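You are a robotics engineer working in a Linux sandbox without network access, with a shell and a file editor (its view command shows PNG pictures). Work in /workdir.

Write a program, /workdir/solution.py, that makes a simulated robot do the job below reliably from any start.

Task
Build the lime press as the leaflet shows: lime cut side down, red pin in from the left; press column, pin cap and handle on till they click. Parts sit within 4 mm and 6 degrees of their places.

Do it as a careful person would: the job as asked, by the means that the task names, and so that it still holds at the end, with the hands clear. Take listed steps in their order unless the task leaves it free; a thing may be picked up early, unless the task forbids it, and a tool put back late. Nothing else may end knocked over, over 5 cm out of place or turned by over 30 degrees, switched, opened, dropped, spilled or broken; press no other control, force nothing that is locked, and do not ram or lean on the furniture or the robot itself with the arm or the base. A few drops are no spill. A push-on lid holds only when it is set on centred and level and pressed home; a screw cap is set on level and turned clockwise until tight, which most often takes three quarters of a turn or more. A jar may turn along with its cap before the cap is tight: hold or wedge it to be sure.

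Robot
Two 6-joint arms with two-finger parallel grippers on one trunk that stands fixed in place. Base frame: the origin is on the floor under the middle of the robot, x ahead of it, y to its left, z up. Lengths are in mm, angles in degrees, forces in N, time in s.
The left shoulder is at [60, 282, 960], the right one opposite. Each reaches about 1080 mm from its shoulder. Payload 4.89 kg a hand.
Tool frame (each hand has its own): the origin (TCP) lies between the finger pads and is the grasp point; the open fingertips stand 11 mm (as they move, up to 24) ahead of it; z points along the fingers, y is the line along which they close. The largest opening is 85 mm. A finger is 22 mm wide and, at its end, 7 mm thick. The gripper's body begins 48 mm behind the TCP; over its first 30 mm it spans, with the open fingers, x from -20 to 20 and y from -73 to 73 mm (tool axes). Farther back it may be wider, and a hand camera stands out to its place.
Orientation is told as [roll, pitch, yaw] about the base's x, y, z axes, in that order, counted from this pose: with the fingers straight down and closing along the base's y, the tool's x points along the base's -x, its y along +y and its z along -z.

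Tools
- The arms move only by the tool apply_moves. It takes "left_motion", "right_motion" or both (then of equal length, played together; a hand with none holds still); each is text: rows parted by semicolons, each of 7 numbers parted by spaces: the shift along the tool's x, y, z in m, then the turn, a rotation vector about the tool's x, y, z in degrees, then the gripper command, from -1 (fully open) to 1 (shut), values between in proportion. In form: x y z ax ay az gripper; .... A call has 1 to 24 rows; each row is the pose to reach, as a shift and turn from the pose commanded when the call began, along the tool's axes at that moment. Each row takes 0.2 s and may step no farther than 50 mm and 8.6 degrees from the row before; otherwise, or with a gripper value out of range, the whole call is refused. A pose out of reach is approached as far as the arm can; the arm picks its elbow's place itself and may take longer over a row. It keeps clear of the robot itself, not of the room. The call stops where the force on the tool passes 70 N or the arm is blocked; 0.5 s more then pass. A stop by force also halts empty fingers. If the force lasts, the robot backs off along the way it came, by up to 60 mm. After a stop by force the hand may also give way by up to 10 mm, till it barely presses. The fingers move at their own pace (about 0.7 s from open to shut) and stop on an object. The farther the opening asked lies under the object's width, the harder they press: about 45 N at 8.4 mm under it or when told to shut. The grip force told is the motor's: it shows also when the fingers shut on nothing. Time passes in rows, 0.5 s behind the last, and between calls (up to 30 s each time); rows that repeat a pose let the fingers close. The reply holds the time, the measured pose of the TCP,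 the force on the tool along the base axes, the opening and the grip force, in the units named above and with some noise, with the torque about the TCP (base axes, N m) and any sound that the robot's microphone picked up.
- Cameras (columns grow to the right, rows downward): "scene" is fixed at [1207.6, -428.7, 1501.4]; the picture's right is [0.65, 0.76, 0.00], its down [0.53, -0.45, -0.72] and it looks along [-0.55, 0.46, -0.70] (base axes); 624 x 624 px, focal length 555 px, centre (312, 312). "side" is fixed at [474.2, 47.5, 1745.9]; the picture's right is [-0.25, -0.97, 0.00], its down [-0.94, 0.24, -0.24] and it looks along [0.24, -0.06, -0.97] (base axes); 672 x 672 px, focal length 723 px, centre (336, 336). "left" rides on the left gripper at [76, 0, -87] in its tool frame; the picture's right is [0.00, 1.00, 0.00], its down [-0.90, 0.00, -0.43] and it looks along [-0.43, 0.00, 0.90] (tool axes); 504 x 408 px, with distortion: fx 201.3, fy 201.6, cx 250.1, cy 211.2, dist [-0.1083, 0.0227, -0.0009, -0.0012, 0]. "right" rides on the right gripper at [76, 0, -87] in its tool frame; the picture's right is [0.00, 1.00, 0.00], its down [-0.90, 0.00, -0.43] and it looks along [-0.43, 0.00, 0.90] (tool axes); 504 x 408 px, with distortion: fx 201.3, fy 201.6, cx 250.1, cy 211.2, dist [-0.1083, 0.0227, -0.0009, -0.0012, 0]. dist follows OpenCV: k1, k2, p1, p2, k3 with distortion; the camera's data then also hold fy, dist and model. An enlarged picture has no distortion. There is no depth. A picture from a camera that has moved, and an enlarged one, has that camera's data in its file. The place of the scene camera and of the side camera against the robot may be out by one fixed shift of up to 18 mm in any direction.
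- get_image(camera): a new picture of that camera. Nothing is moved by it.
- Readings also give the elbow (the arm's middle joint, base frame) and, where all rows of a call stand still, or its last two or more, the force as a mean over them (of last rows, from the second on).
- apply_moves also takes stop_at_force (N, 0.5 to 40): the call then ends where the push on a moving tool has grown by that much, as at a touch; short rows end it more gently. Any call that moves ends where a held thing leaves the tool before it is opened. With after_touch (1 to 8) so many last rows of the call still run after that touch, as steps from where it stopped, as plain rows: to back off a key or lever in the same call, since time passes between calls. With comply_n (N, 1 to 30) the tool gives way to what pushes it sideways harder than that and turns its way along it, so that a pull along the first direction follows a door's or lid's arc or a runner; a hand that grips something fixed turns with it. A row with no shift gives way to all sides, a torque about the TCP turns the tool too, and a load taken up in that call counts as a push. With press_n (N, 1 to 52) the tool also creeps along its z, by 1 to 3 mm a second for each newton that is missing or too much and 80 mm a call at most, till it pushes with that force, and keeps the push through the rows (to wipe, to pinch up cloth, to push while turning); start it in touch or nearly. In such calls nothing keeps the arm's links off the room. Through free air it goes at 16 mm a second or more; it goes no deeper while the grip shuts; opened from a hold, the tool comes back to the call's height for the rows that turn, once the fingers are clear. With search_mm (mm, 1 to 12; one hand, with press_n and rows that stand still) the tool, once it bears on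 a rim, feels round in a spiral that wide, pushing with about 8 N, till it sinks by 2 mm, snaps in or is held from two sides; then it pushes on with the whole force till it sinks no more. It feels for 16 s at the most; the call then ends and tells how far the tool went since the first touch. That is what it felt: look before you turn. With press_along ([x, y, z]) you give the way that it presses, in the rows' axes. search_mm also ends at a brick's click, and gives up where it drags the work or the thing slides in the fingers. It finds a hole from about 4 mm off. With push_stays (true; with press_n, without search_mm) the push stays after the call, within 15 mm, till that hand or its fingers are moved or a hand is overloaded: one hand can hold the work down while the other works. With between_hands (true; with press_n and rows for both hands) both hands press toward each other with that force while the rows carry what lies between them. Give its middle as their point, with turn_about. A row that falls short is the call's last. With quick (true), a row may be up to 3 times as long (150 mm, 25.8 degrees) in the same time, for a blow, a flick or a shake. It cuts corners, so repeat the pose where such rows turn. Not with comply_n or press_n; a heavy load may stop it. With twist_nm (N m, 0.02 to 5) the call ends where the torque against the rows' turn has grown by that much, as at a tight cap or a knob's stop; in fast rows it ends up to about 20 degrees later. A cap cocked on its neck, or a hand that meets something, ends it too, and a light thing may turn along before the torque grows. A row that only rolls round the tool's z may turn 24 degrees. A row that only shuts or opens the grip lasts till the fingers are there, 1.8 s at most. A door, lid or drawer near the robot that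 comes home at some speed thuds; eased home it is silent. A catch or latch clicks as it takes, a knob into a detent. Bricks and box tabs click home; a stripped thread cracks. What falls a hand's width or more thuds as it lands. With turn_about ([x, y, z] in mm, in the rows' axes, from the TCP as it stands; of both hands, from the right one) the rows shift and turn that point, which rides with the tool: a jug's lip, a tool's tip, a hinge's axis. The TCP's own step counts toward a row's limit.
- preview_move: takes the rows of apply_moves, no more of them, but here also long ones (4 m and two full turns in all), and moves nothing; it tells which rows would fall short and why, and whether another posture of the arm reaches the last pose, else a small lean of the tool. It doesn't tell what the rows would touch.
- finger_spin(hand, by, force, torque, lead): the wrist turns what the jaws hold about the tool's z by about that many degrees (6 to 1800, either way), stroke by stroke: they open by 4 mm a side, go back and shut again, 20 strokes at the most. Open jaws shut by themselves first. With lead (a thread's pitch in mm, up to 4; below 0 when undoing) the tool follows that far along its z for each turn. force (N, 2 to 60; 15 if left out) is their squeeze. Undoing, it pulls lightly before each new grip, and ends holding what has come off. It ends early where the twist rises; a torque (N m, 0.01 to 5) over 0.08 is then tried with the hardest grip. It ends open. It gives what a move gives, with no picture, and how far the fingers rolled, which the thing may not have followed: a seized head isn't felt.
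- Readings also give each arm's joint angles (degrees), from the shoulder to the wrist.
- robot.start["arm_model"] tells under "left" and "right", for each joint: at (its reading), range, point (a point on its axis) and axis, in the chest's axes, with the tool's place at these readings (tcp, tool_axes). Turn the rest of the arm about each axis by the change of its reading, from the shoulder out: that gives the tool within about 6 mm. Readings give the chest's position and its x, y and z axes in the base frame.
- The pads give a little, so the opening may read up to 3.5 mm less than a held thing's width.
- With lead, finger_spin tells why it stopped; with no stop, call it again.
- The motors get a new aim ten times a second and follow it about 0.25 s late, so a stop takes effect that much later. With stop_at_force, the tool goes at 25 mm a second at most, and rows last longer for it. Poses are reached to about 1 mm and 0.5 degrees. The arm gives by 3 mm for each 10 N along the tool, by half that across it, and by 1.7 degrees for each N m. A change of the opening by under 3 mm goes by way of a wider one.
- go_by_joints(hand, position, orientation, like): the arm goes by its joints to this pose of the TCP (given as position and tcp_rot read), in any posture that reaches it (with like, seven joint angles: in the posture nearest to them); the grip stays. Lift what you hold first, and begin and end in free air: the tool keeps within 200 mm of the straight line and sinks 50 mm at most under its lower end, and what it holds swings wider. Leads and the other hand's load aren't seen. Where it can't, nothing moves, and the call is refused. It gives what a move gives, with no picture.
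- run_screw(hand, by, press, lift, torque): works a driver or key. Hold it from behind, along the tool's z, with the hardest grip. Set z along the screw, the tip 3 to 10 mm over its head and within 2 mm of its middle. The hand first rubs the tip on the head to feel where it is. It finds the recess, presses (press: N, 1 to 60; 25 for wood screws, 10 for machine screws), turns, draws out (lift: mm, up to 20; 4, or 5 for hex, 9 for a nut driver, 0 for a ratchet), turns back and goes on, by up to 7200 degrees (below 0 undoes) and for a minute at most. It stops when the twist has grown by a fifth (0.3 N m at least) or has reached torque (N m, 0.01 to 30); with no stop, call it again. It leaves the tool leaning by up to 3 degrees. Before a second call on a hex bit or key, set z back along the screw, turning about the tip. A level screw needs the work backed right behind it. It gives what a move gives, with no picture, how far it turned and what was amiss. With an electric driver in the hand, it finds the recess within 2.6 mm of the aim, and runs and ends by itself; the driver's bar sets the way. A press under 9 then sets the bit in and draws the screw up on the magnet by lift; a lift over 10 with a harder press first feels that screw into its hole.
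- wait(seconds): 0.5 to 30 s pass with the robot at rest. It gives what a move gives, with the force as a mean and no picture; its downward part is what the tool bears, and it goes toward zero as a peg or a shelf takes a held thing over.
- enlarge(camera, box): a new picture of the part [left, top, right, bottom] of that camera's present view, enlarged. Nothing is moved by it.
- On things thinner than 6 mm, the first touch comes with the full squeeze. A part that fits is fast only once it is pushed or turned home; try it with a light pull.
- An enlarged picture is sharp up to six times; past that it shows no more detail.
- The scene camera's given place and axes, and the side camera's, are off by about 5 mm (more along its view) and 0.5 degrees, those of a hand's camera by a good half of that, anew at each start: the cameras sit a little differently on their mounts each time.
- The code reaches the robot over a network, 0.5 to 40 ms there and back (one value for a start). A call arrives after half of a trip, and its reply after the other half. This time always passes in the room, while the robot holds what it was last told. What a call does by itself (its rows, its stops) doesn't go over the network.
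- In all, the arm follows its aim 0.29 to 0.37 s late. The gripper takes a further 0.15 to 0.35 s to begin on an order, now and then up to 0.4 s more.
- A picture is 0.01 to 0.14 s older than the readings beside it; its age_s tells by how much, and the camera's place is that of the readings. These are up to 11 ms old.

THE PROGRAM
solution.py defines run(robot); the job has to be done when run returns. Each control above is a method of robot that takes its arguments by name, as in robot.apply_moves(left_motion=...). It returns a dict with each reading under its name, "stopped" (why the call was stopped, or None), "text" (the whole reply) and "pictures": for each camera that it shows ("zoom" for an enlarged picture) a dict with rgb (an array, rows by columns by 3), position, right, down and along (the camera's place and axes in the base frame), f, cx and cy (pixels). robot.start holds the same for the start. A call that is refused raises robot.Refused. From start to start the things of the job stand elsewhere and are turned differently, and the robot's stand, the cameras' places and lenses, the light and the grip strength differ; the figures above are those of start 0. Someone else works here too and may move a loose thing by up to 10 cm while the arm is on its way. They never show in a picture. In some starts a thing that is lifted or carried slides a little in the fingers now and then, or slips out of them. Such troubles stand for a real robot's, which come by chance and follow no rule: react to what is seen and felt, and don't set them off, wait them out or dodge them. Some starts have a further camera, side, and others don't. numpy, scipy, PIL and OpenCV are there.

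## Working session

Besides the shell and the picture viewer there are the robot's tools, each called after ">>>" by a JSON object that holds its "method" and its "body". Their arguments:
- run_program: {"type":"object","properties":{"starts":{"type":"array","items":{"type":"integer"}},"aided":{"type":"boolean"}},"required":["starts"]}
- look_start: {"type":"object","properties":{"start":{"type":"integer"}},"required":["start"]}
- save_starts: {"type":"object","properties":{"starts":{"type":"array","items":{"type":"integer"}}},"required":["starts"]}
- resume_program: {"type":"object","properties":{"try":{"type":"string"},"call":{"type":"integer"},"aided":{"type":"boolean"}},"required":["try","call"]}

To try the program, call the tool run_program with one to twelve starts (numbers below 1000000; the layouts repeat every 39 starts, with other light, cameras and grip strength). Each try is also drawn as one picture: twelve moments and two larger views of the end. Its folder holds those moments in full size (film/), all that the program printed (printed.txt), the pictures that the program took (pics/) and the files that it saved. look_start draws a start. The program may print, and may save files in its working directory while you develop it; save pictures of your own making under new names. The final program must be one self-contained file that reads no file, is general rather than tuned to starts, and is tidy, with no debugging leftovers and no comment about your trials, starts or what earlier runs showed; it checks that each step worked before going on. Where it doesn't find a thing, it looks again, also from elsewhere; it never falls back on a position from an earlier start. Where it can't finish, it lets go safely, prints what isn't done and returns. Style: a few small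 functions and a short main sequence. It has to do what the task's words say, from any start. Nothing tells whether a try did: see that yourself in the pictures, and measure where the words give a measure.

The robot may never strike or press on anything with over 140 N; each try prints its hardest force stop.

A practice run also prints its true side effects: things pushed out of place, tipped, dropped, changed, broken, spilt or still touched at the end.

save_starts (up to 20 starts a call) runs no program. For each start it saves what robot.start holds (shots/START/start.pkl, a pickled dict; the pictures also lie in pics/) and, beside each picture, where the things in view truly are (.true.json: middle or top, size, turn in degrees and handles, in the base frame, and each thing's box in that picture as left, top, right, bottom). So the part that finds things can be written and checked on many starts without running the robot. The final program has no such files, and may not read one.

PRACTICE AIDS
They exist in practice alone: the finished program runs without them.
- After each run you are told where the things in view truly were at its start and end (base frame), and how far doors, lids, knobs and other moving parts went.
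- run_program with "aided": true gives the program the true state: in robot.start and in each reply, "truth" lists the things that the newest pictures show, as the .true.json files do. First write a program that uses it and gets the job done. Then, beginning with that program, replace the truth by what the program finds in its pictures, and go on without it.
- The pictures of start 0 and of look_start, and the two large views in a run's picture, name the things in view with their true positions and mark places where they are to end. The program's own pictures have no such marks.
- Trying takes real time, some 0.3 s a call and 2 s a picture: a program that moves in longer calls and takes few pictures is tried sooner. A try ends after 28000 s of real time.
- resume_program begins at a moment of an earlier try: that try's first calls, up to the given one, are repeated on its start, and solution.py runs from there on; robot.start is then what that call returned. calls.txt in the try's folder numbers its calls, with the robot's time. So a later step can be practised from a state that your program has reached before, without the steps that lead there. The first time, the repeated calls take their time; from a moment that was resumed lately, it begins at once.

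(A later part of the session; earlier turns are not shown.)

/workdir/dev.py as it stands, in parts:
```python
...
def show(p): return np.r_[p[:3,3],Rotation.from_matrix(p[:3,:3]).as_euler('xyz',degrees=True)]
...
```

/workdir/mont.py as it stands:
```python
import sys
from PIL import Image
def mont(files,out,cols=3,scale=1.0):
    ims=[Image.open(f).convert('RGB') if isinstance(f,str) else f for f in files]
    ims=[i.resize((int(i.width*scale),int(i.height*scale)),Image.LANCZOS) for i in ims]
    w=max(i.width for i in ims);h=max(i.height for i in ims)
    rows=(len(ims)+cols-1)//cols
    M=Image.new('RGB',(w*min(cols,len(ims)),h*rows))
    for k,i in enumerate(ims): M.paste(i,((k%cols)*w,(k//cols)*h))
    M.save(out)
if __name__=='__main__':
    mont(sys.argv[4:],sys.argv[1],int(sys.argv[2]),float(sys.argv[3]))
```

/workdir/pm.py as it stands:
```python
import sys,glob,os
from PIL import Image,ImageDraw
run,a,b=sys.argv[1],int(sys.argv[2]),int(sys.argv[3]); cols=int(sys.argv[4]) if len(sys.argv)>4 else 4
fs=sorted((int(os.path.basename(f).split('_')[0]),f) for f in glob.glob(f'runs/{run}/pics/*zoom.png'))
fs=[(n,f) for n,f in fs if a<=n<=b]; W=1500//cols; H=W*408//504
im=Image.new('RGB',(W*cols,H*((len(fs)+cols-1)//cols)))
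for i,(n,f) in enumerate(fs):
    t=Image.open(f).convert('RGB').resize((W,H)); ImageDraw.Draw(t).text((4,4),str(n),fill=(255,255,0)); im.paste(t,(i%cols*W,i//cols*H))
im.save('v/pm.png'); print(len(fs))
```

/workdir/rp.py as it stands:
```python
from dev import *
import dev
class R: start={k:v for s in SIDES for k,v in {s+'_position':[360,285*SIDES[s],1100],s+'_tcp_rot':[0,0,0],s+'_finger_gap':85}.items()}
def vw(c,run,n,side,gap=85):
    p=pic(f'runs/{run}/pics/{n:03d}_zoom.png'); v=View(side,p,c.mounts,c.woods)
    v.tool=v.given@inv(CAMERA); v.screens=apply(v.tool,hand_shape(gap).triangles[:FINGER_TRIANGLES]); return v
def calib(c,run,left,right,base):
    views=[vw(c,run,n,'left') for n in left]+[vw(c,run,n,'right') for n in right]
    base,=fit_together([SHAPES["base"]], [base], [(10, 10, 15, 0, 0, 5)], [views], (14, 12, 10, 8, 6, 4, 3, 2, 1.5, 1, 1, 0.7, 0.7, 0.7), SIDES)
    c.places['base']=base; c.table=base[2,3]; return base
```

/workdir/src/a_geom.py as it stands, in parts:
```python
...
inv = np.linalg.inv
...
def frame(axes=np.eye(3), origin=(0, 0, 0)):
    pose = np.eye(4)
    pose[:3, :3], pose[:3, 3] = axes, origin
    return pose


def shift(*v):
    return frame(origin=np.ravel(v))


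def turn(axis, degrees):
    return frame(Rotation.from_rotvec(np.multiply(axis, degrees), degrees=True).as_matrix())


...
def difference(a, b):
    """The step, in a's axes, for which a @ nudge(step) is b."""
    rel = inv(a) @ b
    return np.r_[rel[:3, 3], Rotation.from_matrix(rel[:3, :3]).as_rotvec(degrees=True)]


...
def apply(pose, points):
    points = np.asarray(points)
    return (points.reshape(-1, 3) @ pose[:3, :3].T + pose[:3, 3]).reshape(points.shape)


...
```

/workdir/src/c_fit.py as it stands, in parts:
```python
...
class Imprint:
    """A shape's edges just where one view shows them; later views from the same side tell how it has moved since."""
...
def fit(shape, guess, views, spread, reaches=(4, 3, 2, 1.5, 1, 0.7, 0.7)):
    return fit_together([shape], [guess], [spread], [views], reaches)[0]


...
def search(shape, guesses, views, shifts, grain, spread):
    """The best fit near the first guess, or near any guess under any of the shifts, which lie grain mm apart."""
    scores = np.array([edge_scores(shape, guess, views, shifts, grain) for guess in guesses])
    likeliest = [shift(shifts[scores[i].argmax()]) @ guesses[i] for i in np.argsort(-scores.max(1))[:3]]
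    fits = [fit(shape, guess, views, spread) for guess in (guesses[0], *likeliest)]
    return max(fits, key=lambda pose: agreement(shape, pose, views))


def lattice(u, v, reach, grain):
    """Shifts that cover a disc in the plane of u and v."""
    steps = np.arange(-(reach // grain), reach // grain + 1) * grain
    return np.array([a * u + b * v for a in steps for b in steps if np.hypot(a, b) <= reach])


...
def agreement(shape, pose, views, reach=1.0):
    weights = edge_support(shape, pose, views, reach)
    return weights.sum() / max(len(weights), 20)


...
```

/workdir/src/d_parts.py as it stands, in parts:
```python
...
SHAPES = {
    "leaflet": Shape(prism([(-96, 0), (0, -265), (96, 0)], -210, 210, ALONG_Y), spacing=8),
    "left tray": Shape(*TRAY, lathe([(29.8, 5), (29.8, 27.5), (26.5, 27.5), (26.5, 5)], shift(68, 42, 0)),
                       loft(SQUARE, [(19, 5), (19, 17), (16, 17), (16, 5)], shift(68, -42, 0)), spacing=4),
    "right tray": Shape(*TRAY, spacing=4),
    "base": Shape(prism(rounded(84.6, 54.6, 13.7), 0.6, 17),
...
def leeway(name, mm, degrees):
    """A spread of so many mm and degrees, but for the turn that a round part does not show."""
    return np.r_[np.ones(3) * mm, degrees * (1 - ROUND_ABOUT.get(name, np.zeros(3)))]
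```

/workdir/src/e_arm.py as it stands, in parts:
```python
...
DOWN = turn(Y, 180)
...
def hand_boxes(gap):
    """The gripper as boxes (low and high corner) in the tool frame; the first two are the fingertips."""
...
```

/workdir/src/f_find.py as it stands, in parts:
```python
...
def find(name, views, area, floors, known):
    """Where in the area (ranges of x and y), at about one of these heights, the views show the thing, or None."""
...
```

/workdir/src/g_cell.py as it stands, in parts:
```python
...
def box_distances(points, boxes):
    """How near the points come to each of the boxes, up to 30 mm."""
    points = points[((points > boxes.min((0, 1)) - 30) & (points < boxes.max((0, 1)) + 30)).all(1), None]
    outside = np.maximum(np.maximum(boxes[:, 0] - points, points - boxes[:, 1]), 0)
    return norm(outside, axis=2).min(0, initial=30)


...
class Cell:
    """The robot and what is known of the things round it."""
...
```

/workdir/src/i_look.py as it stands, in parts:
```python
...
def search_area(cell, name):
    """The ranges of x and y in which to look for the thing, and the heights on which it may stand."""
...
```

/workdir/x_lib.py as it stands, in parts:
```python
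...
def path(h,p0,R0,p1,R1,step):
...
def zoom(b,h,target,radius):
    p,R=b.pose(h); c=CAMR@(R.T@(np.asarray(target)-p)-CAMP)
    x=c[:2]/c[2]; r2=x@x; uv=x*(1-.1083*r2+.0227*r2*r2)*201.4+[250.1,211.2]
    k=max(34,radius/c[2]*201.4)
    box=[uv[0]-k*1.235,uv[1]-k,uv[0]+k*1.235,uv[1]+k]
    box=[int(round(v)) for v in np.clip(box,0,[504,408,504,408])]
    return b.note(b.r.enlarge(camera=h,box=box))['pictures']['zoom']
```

View /workdir/v/a.png

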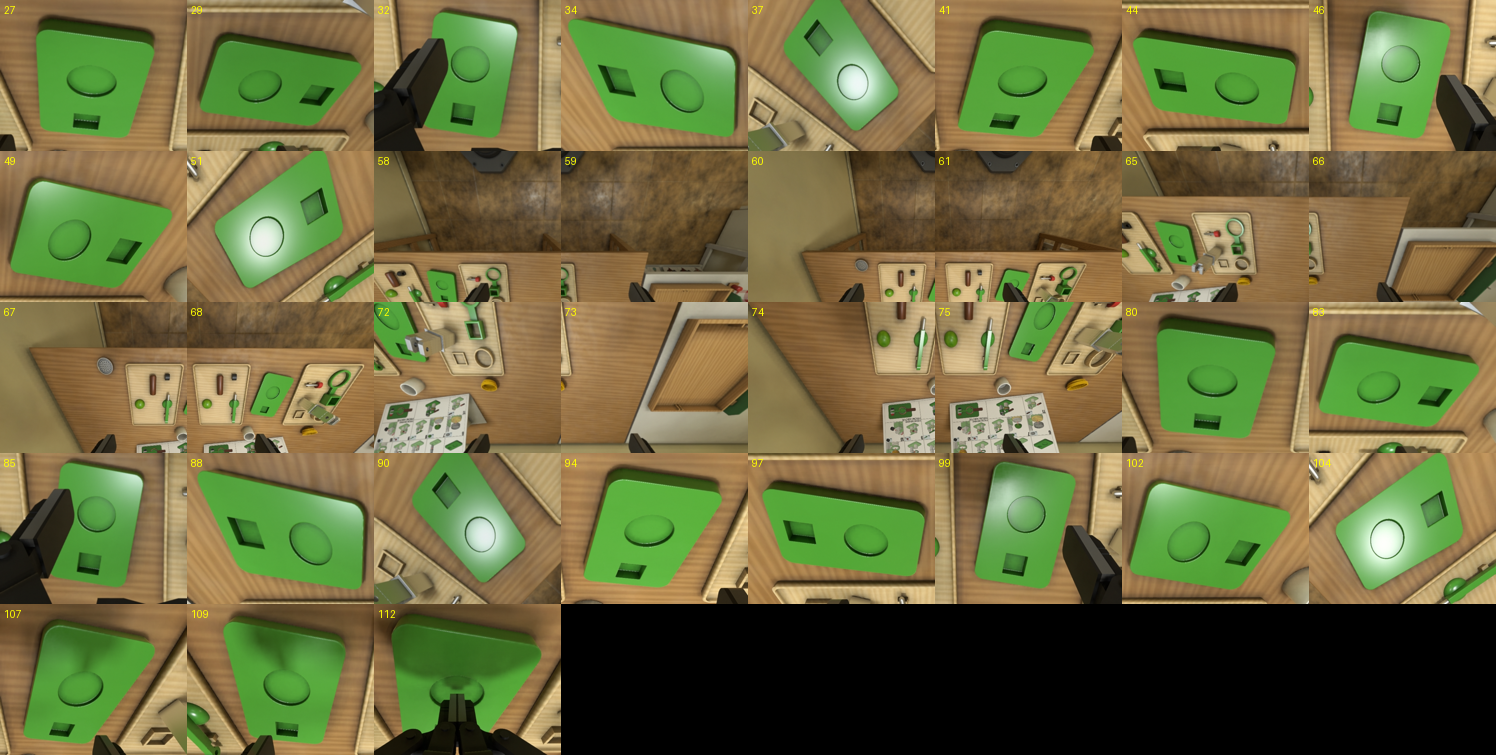

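```bash
cd /workdir && cat > /tmp/c1.py <<'E'
from rp import *
import dev,sys
dev.LOG=lambda *a:None
def one(run):
    c=Cell(R)
    N=sorted(int(os.path.basename(f).split('_')[0]) for f in glob.glob(f'runs/{run}/pics/*zoom.png'))
    sv=[vw(c,run,n,'left' if i%4<2 else 'right') for i,n in enumerate(N[:12])]
    b=find('base',sv,*search_area(c,'base'),c.places)
    b2=calib(c,run,N[12:17],N[17:22],b)
    ag=[round(float(agreement(SHAPES['base'],b2,[vw(c,run,n,s) for n in ns])),2) for s,ns in (('left',N[12:17]),('right',N[17:22]))]
    return f"{run} {show(b)[[0,1,2,5]].round(1)} {show(b2)[[0,1,2,5]].round(1)} {ag} {c.mounts['left'].round(1)} {c.mounts['right'].round(1)}"
from multiprocessing import Pool
for o in Pool(2).imap(one,[r.split('/')[1] for r in sorted(glob.glob('runs/050_*')+glob.glob('runs/049_*'))]): print(o,flush=True)
E
time PYTHONPATH=.:$PYTHONPATH python3 /tmp/c1.py; python3 pm.py 050_start615 307 630 10
```

```text
049_start589 [895.  -33.3 738.1  -2.4] [893.4 -33.3 740.1  -3. ] [0.64, 0.59] [-0.6 -1.8  1.7 -0.  -0.3  0.5] [-0.4  1.9  1.2  0.3  0.1  0.4]
049_start590 [862.   12.7 736.8  16.4] [857.2  15.2 740.   15.3] [0.52, 0.57] [-1.7 -2.3  5.6  0.   0.  -0.4] [ 1.5 -3.1 -1.4  0.1  0.4 -0.1]
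049_start593 [851.5 -37.8 734.   -7.9] [848.6 -37.3 740.   -7.8] [0.6, 0.59] [-1.1 -1.   1.2  0.  -0.2 -0.4] [ 0.1  1.  -4.7  0.1  0.2 -0.3]
049_start596 [ 738.9  -33.1  741.  -159. ] [ 743.   -33.8  740.  -158.7] [0.6, 0.61] [-0.8  2.9 -0.5 -0.2  0.3 -0.1] [-0.8  1.3  2.4 -0.2  0.  -0.2]
049_start597 [891.6 -20.7 737.8   4.3] [888.8 -24.3 740.3   4.6] [0.6, 0.59] [-3.3 -1.4 -2.1 -0.1 -0.2 -0.3] [-1.   1.2  6.3 -0.1 -0.  -0. ]
049_start599 [725.4  11.4 735.4  -6. ] [724.6  13.7 740.2  -5.8] [0.59, 0.52] [-1.8 -0.1  1.7  0.2 -0.   0. ] [ 3.3  0.9 -1.6  0.  -0.   0.3]
049_start602 [803.3 -78.  741.5  -0. ] [802.  -77.  740.2   0.5] [0.52, 0.65] [-1.2  1.7 -9.  -0.1  0.1 -0.2] [ 0.  -0.4  1.5  0.1  0.3 -0.6]
049_start603 [775.8 -48.1 740.5   3.2] [779.3 -50.8 740.    2.8] [0.59, 0.57] [ 1.9  0.6 -5.4 -0.  -0.3  0.4] [ 0.2  0.3  3.9 -0.1 -0.4  0.4]
049_start604 [852.9  13.  741.9 162.6] [850.9  13.9 739.6 163.1] [0.57, 0.59] [ 5.   0.1 -6.7 -0.1  0.   0.1] [ 0.4 -4.2  3.6  0.1  0.3 -0.3]
049_start605 [772.2 -69.8 732.6   4. ] [768.6 -71.7 739.9   3.7] [0.53, 0.61] [ 0.7  1.7 -7.2  0.  -0.4  0.3] [ 2.4 -0.5 -3.3  0.  -0.3  0.5]
049_start606 [753.7  26.7 738.6  -2.1] [753.9  25.  740.2  -2.6] [0.59, 0.67] [-2.4 -0.6  4.1 -0.  -0.3  0.5] [ 0.6 -0.3  0.7  0.  -0.2  0.4]
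049_start607 [684.6 -37.  739.7 170.9] [682.4 -36.5 740.  170.9] [0.47, 0.56] [ 0.5 -1.  -1.8 -0.1 -0.1  0.3] [ 0.5 -1.2  3.1  0.2  0.1 -0.1]
050_start608 [769.3  -9.4 740.6  -0.1] [771.9  -4.4 740.2   0.3] [0.54, 0.63] [ 1.7  0.6  1.1 -0.   0.5 -0.4] [-1.3 -1.2 -0.   0.   0.3 -0.4]
050_start609 [732.4 -36.8 744.    3.8] [732.7 -36.8 740.    3.9] [0.57, 0.61] [ 1.2  1.5  8.  -0.1 -0.3  0.4] [-0.8 -1.8 -1.4 -0.1 -0.2  0. ]
050_start610 [732.8  25.2 745.8   4.1] [736.8  24.5 740.5   3.7] [0.59, 0.63] [ 1.8  0.3  4.5 -0.1 -0.2  0.3] [ 0.1  0.1  3.8 -0.1 -0.4  0.5]
050_start611 [777.1  14.6 742.4  -3.2] [779.4  14.8 739.9  -5.8] [0.6, 0.62] [ 3.2  1.4  0.6 -0.1 -0.1  0.4] [ 0.5  2.6  6.3 -0.2 -0.4  0.5]
050_start613 [696.7  20.7 734.6   1.7] [696.8  18.6 739.9   2.5] [0.6, 0.61] [-3.2  0.2  0.2  0.1 -0.4  0.2] [ 1.4  0.8 -0.4 -0.1 -0.2  0.4]
050_start614 [766.6  35.5 737.2   2.4] [767.6  31.2 740.    2.5] [0.55, 0.56] [-2.3  0.2 -5.1 -0.2 -0.2  0.2] [ 1.4  0.3  5.4  0.  -0.  -0.1]
050_start615 [ 558.2  -79.8  741.9 -167.9] [ 559.   -81.7  740.2 -167.3] [0.59, 0.62] [-1.5  0.5 -0.8  0.   0.3 -0.5] [-4.1 -2.2 -4.9  0.   0.1 -0.7]
050_start616 [809.5 -76.9 736.8 178.8] [805.8 -80.1 740.2 178.6] [0.48, 0.65] [-0.7  2.  -5.   0.  -0.3  0.4] [-2.1 -1.3 -4.1  0.  -0.1 -0.2]
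050_start617 [ 707.2   10.2  739.  -176.6] [ 706.6   10.5  740.4 -176.4] [0.46, 0.6] [-2.6 -1.9  7.1  0.1  0.1 -0.2] [-1.6  0.7 -3.1  0.   0.2 -0.2]
050_start618 [849.4 -85.  735.1 169.7] [850.8 -85.5 739.7 169.4] [0.4, 0.42] [ 0.6  2.  -3.2 -0.1 -0.1 -0.1] [-0.4  1.  -3.7 -0.3  0.1  0.2]
050_start619 [809.8  -0.2 738.1  -4.5] [810.2   1.2 740.1  -4.4] [0.61, 0.57] [-1.2 -1.5  2.7 -0.1  0.2 -0.1] [ 1.1  0.8 -1.8 -0.1  0.1 -0.3]
050_start620 [733.2 -87.1 737.6   0.6] [731.5 -90.1 740.    0.6] [0.61, 0.59] [-1.9 -0.7 -3.4  0.1 -0.  -0.3] [-1.6 -1.2 -1.1  0.  -0.1  0.2]
122
real	0m47.199s
user	1m27.437s
sys	0m1.964s
```

View /workdir/v/pm.png

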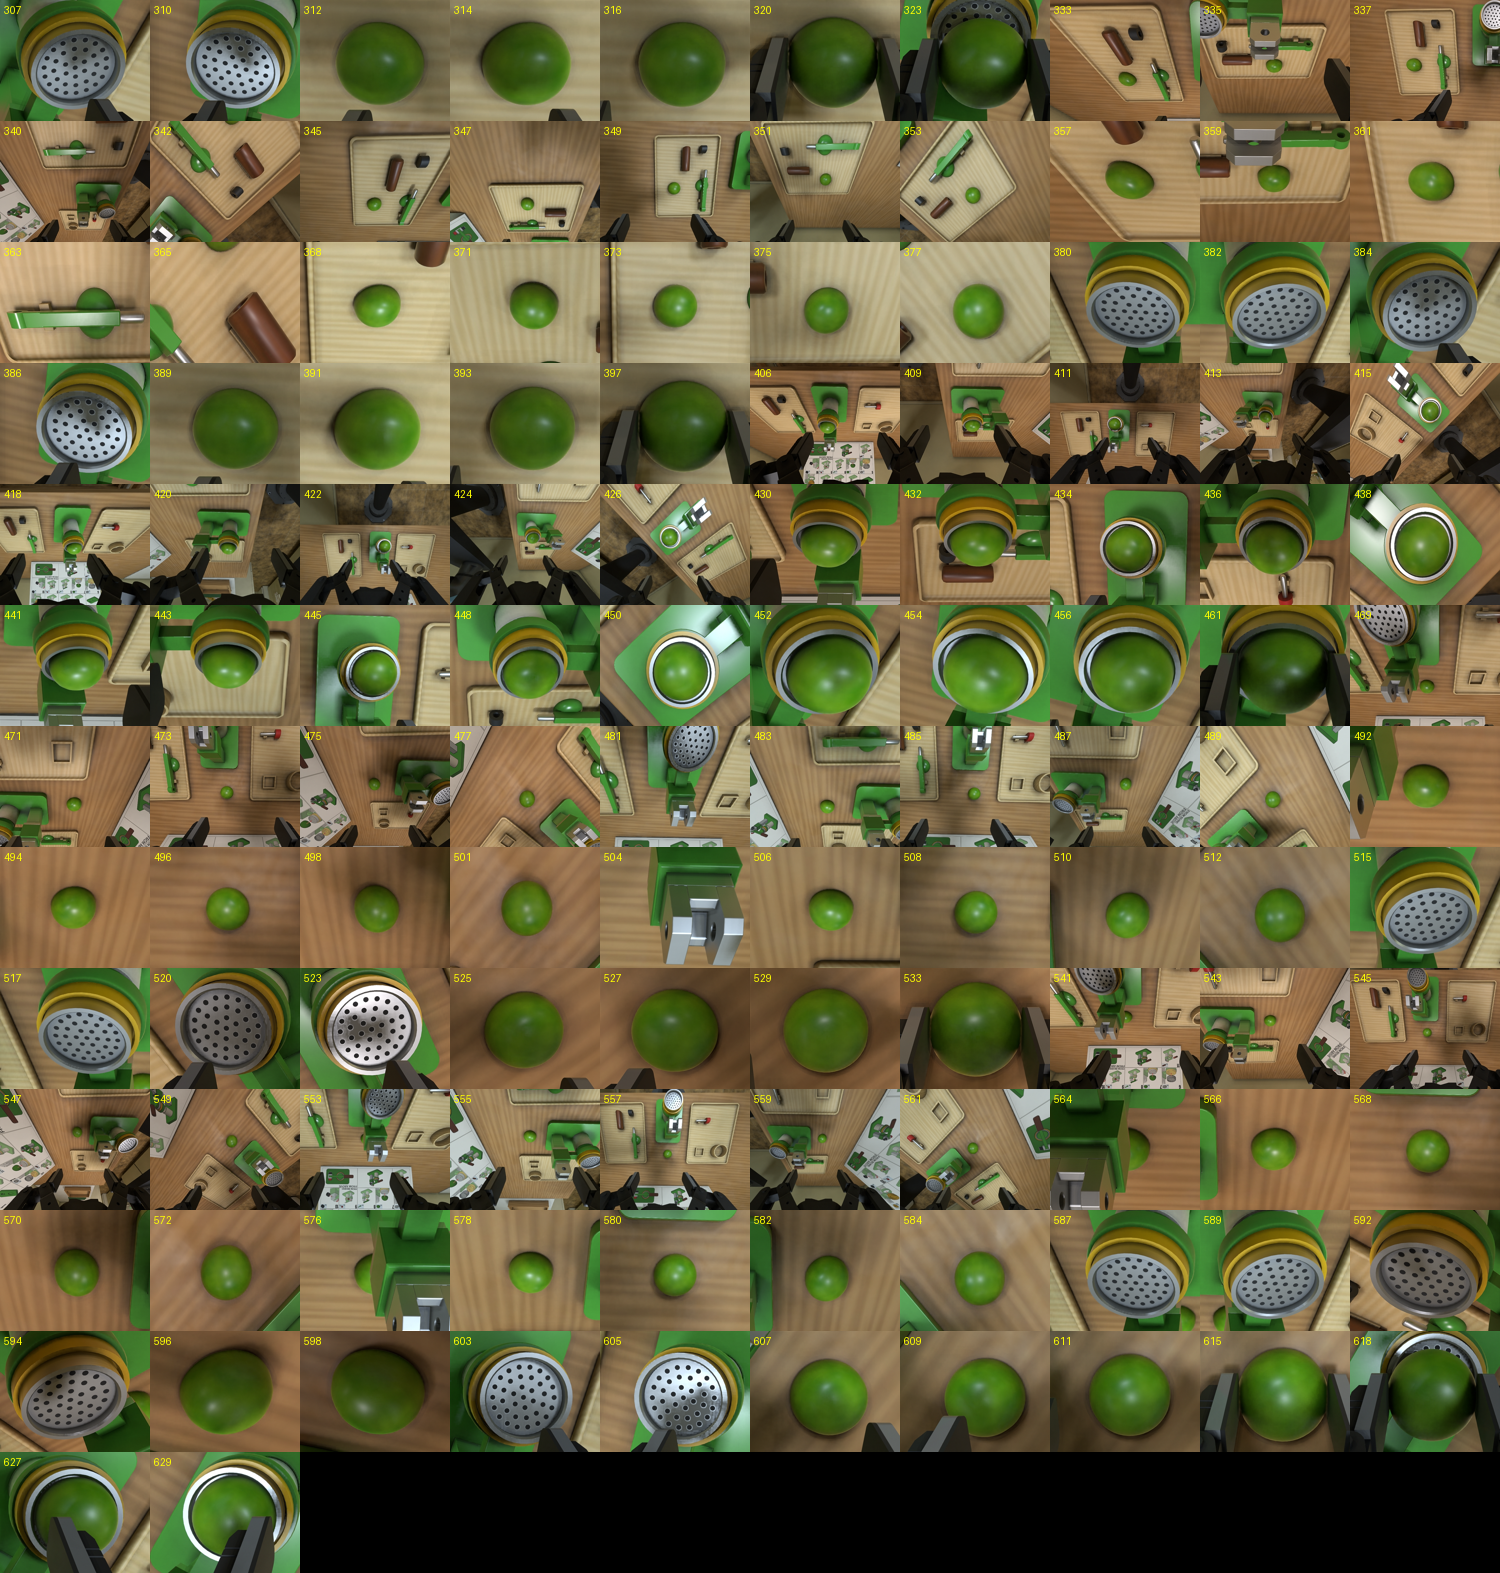

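```bash
cd /workdir && cat > /tmp/c2.py <<'E'
from rp import *
run='050_start615'; c=Cell(R)
N=sorted(int(os.path.basename(f).split('_')[0]) for f in glob.glob(f'runs/{run}/pics/*zoom.png'))
calib(c,run,N[12:17],N[17:22],shift(559,-82,740)@turn(Z,-167.5))
S=SHAPES['lime']
for loc,g,h,st in (((312,314),320,323,(307,310)),((607,609),615,618,(603,605))):
    side='right' if g==320 else 'left'
    vs=[vw(c,run,n,side) for n in loc]; G=vw(c,run,g,side,40); H=vw(c,run,h,side,40)
    p=search(S,[shift(*apply(G.tool,(0,0,20))[:2],742)],vs,lattice(X,Y,10,2),2,leeway('lime',4,4)); print('lime',show(p),agreement(S,p,vs))
    held=search(S,[p],[G],lattice(G.tool[:3,0],G.tool[:3,1],1.5,.5),1,leeway('lime',.7,.5)); hold=inv(G.tool)@held; print('hold',show(hold),'tool',show(G.tool@inv(DOWN)),show(H.tool@inv(DOWN)))
    I=Imprint(S,held,G); held=H.tool@hold
    kept=fit(I,held,[H],leeway('lime',.5,.5),(1.5,1,.7,.7)); slid=search(I,[held],[H],np.outer(np.arange(-40,11),Z),1.5,leeway('lime',1,0))
    print(difference(held,kept),difference(held,slid),[agreement(I,q,[H]) for q in (kept,slid)])
    vs=[vw(c,run,n,side) for n in st]; s=search(SHAPES['strainer'],[shift(539,-80,835)],vs,lattice(X,Y,8,1),1,leeway('strainer',3,3)); print('strainer',show(s))
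    for back in (3.5,4.5,5.5,6.5):
        tool=shift(s[:3,3]+(0,0,10.4+back))@frame((H.tool@hold)[:3,:3])@inv(hold)
        print(back,box_distances(apply(inv(tool),apply(s,SHAPES['strainer'].cloud)),hand_boxes(39.5)[:4]).min())
E
PYTHONPATH=.:$PYTHONPATH python3 /tmp/c2.py; grep -h "seen lime\|held lime\|gauged lime" runs/047_*/log.txt runs/048_*/log.txt | cut -c1-130 | head -70
```

```text
lime [ 643.26 -320.55  745.74    0.68    0.17    0.  ] 0.5371610390184369
hold [  -1.88   -0.04   22.05  179.93   -0.12 -179.91] tool [ 641.41 -320.76  767.73    0.74    0.06    0.09] [536.01 -80.43 888.11  -0.54  -1.35  14.9 ]
[ 0.02  0.02  0.02 -0.    0.    0.  ] [0.03 0.02 0.05 0.   0.   0.  ] [np.float64(0.806361684715875), np.float64(0.8090723047152721)]
strainer [539.07 -80.01 835.44   1.66   0.12   0.  ]
3.5 0.0
4.5 0.0
5.5 0.0
6.5 0.0
lime [701.3  -80.   738.75   0.11  -0.25  -0.  ] 0.5310341829948493
hold [ -9.71   3.04  29.91 164.13   8.23 123.26] tool [697.96 -81.85 770.01   2.37  17.66 -55.18] [543.78 -80.22 895.72   0.52  18.97  29.7 ]
[ 0.05 -0.01 -0.    0.    0.    0.  ] [ 0.1  -0.04 -0.03  0.    0.    0.  ] [np.float64(0.7325304703872565), np.float64(0.7473753848979029)]
strainer [541.01 -76.25 832.69   0.58  -0.46  -0.  ]
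3.5 4.27670675594617
4.5 5.2762630537073845
5.5 6.275937994794774
6.5 7.275682674782296
 499   seen lime [ 1.5  0.  -0.9 -0.  -0.4 -0. ] [0.62 0.59]
 508   gauged lime [ 0.6  0.5  0.1 -0.  -0.  -0. ] 0.51
 516   held lime [-0.1  0.1 -0.1  0.   0.   0. ] [-0.2  0.3 -0.2  0.   0.   0. ] [0.58 0.72]
 530   seen lime [  0.8  -0.5  -3.3  -0.   -0.1 -44.7] [0.68 0.64]
 632   seen lime [ 0.5  0.5 -0.6 -0.   0.1  0. ] [0.60 0.54]
 381   seen lime [ 1.7 -0.3 -0.8  0.3 -0.3 -0. ] [0.51 0.61]
 390   gauged lime [-0.4  0.1  0.2  0.  -0.  -0. ] 0.73
 538   seen lime [-0.1 -0.8 -0.7  0.7  0.4 -0. ] [0.64 0.64]
 548   gauged lime [ 1.  -0.9  0.   0.   0.  -0. ] 0.44
 553   held lime [-0.  0. -0.  0.  0. -0.] [-0.6 -0.  -0.6  0.   0.  -0. ] [0.55 0.47]
 569   seen lime [  0.2   0.1  -2.5  -0.1   0.2 -45. ] [0.46 0.40]
 623   seen lime [ 1.7 -1.   0.7 -0.3 -0.3 -0. ] [0.61 0.63]
 631   gauged lime [-0.5  0.1  0.   0.   0.   0. ] 0.62
 639   held lime [-0.1  0.  -0.1  0.   0.   0. ] [ 0.2  0.  -0.8 -0.   0.  -0. ] [0.69 0.72]
 652   seen lime [ -0.5  -0.9  -3.3  -0.3  -0.1 -14.9] [0.74 0.64]
 517   seen lime [-0.7 -0.5 -0.6  0.2  0.1 -0. ] [0.71 0.68]
 527   gauged lime [ 0.1  0.5  0.2 -0.   0.  -0. ] 0.56
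 532   held lime [ 0.  -0.1  0.  -0.   0.  -0. ] [ 0.  -0.1  0.   0.   0.   0. ] [0.73 0.75]
 545   seen lime [ -0.2  -0.3  -3.6   0.2  -0.2 -15. ] [0.74 0.74]
 741   seen lime [ 0.5  0.7 -1.4  0.1  0.3  0. ] [0.58 0.58]
 749   gauged lime [ 1.   0.5  0.1  0.   0.  -0. ] 0.5
 755   held lime [-0.1 -0.1 -0.  -0.   0.   0. ] [-0.2 -0.2 -0.  -0.   0.   0. ] [0.62 0.65]
 768   seen lime [  0.8   0.7  -3.2   0.   -0.3 -15. ] [0.64 0.62]
 348   seen lime [-2.  -0.3 -0.9  0.2 -0.3  0. ] [0.57 0.60]
 357   gauged lime [ 0.6 -0.5  0.1 -0.  -0.  -0. ] 0.57
 364   held lime [ 0.   0.2 -0.   0.  -0.   0. ] [ 0.1  0.4 -0.1  0.  -0.  -0. ] [0.60 0.71]
 379   seen lime [ -0.4   0.5  -1.9  -0.   -0.  -15.3] [0.66 0.62]
 548   seen lime [ 0.7 -0.1 -1.3 -0.1  0.  -0. ] [0.37 0.20]
 688   seen lime [-0.7 -1.8 -0.6 -0.2 -0.1  0. ] [0.65 0.13]
 809   seen lime [-0.7  0.3 -0.2  0.  -0.1 -0. ] [0.65 0.07]
 931   seen lime [-2.5 -0.4  0.3  0.  -0.   0. ] [0.49 0.14]
1054   seen lime [-0.1 -0.  -0.3  0.1 -0.  -0. ] [0.67 0.03]
1177   seen lime [-0.8  0.  -0.  -0.1  0.2  0. ] [0.52 0.47]
1197   seen lime [-2.4  1.1  1.  -0.   0.   0. ] [0.57 0.27]
1344   seen lime [-2.7  0.9  1.  -0.  -0.  -0. ] [0.46 0.16]
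1479   seen lime [ 1.3  0.5  0.4 -0.6 -0.   0. ] [0.58 0.54]
 813   seen lime [-1.4  0.5 -0.6  0.5  0.  -0. ] [0.65 0.67]
 822   gauged lime [ 1.  -0.5  0.1  0.   0.  -0. ] 0.6
 830   held lime [-0.1  0.1 -0.1  0.   0.  -0. ] [-0.2  0.2 -0.1  0.   0.  -0. ] [0.70 0.74]
 844   seen lime [  0.1   0.4  -1.7  -0.1  -0.2 -15.2] [0.65 0.75]
 487   seen lime [-0.9 -0.7 -0.3  0.2  0.4  0. ] [0.61 0.63]
 496   gauged lime [ 1.1 -0.5  0.1  0.  -0.  -0. ] 0.54
 503   held lime [-0. -0. -0. -0.  0. -0.] [ 0.1 -0.1 -0.7 -0.   0.  -0. ] [0.70 0.66]
 518   seen lime [ -0.3   0.1  -3.2  -0.    0.3 -15.1] [0.75 0.61]
 691   seen lime [ 0.3  0.3 -1.1 -0.   0.  -0. ] [0.23 0.43]
 484   seen lime [-0.8 -0.6 -1.   0.5 -0.1 -0. ] [0.50 0.71]
 493   gauged lime [ 0.5  0.1  0.   0.   0.  -0. ] 0.63
 500   held lime [-0.1 -0.1 -0.1 -0.   0.   0. ] [-0.2 -0.2 -0.2 -0.   0.   0. ] [0.64 0.68]
 516   seen lime [  0.4  -0.2  -1.7   0.    0.2 -15.1] [0.74 0.62]
 622   seen lime [-0.1 -0.  -0.6 -0.1 -0.1  0. ] [0.58 0.56]
 874   seen lime [-0.   0.1 -0.1 -0.1  0.   0. ] [0.62 0.58]
1349   seen lime [ 0.1 -0.   0.2  0.1 -0.  -0. ] [0.59 0.55]
1583   seen lime [ 0.2  0.  -0.3  0.   0.  -0. ] [0.53 0.63]
 410   seen lime [ 1.9  1.4 -0.6 -0.2 -0.1 -0. ] [0.68 0.57]
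 418   gauged lime [ 0.1 -0.   0.2 -0.  -0.   0. ] 0.59
 426   held lime [-0.1  0.1 -0.1  0.   0.   0. ] [-0.1  0.1 -0.1  0.   0.  -0. ] [0.75 0.77]
 438   seen lime [ -0.4   0.2  -2.9   0.1   0.2 -15.4] [0.73 0.69]
 688   seen lime [ 0.2  0.  -0.9 -0.  -0.   0. ] [0.56 0.59]
 772   seen lime [-0.2  0.1  0.3  0.  -0.  -0. ] [0.58 0.56]
 852   seen lime [ 0.1  0.  -0.2 -0.  -0.   0. ] [0.61 0.56]
 935   seen lime [-0.1 -0.1  0.  -0.   0.1  0. ] [0.61 0.58]
1017   seen lime [-0.   0.1 -0.1  0.  -0.  -0. ] [0.62 0.58]
 448   seen lime [-0.  -0.1  1.1 -0.  -0.6 -0. ] [0.60 0.57]
 457   gauged lime [-0.5  0.6  0.1  0.  -0.   0. ] 0.69
 464   held lime [-0.   0.1 -0.   0.   0.   0. ] [-0.1  0.2 -0.   0.   0.   0. ] [0.71 0.74]
 477   seen lime [ -0.3  -0.6  -1.7   0.1  -0.  -15.2] [0.72 0.73]
 482   seen lime [ 0.1  0.1 -0.1  0.2 -0.1  0. ] [0.67 0.67]
 491   gauged lime [-0.3 -0.   0.2 -0.  -0.  -0. ] 0.68
 497   held lime [-0.  -0.2  0.  -0.   0.  -0. ] [-0.1 -0.4  0.1 -0.   0.  -0. ] [0.61 0.74]
 510   seen lime [ -0.4  -0.2  -2.6  -0.1   0.1 -45. ] [0.74 0.67]
```

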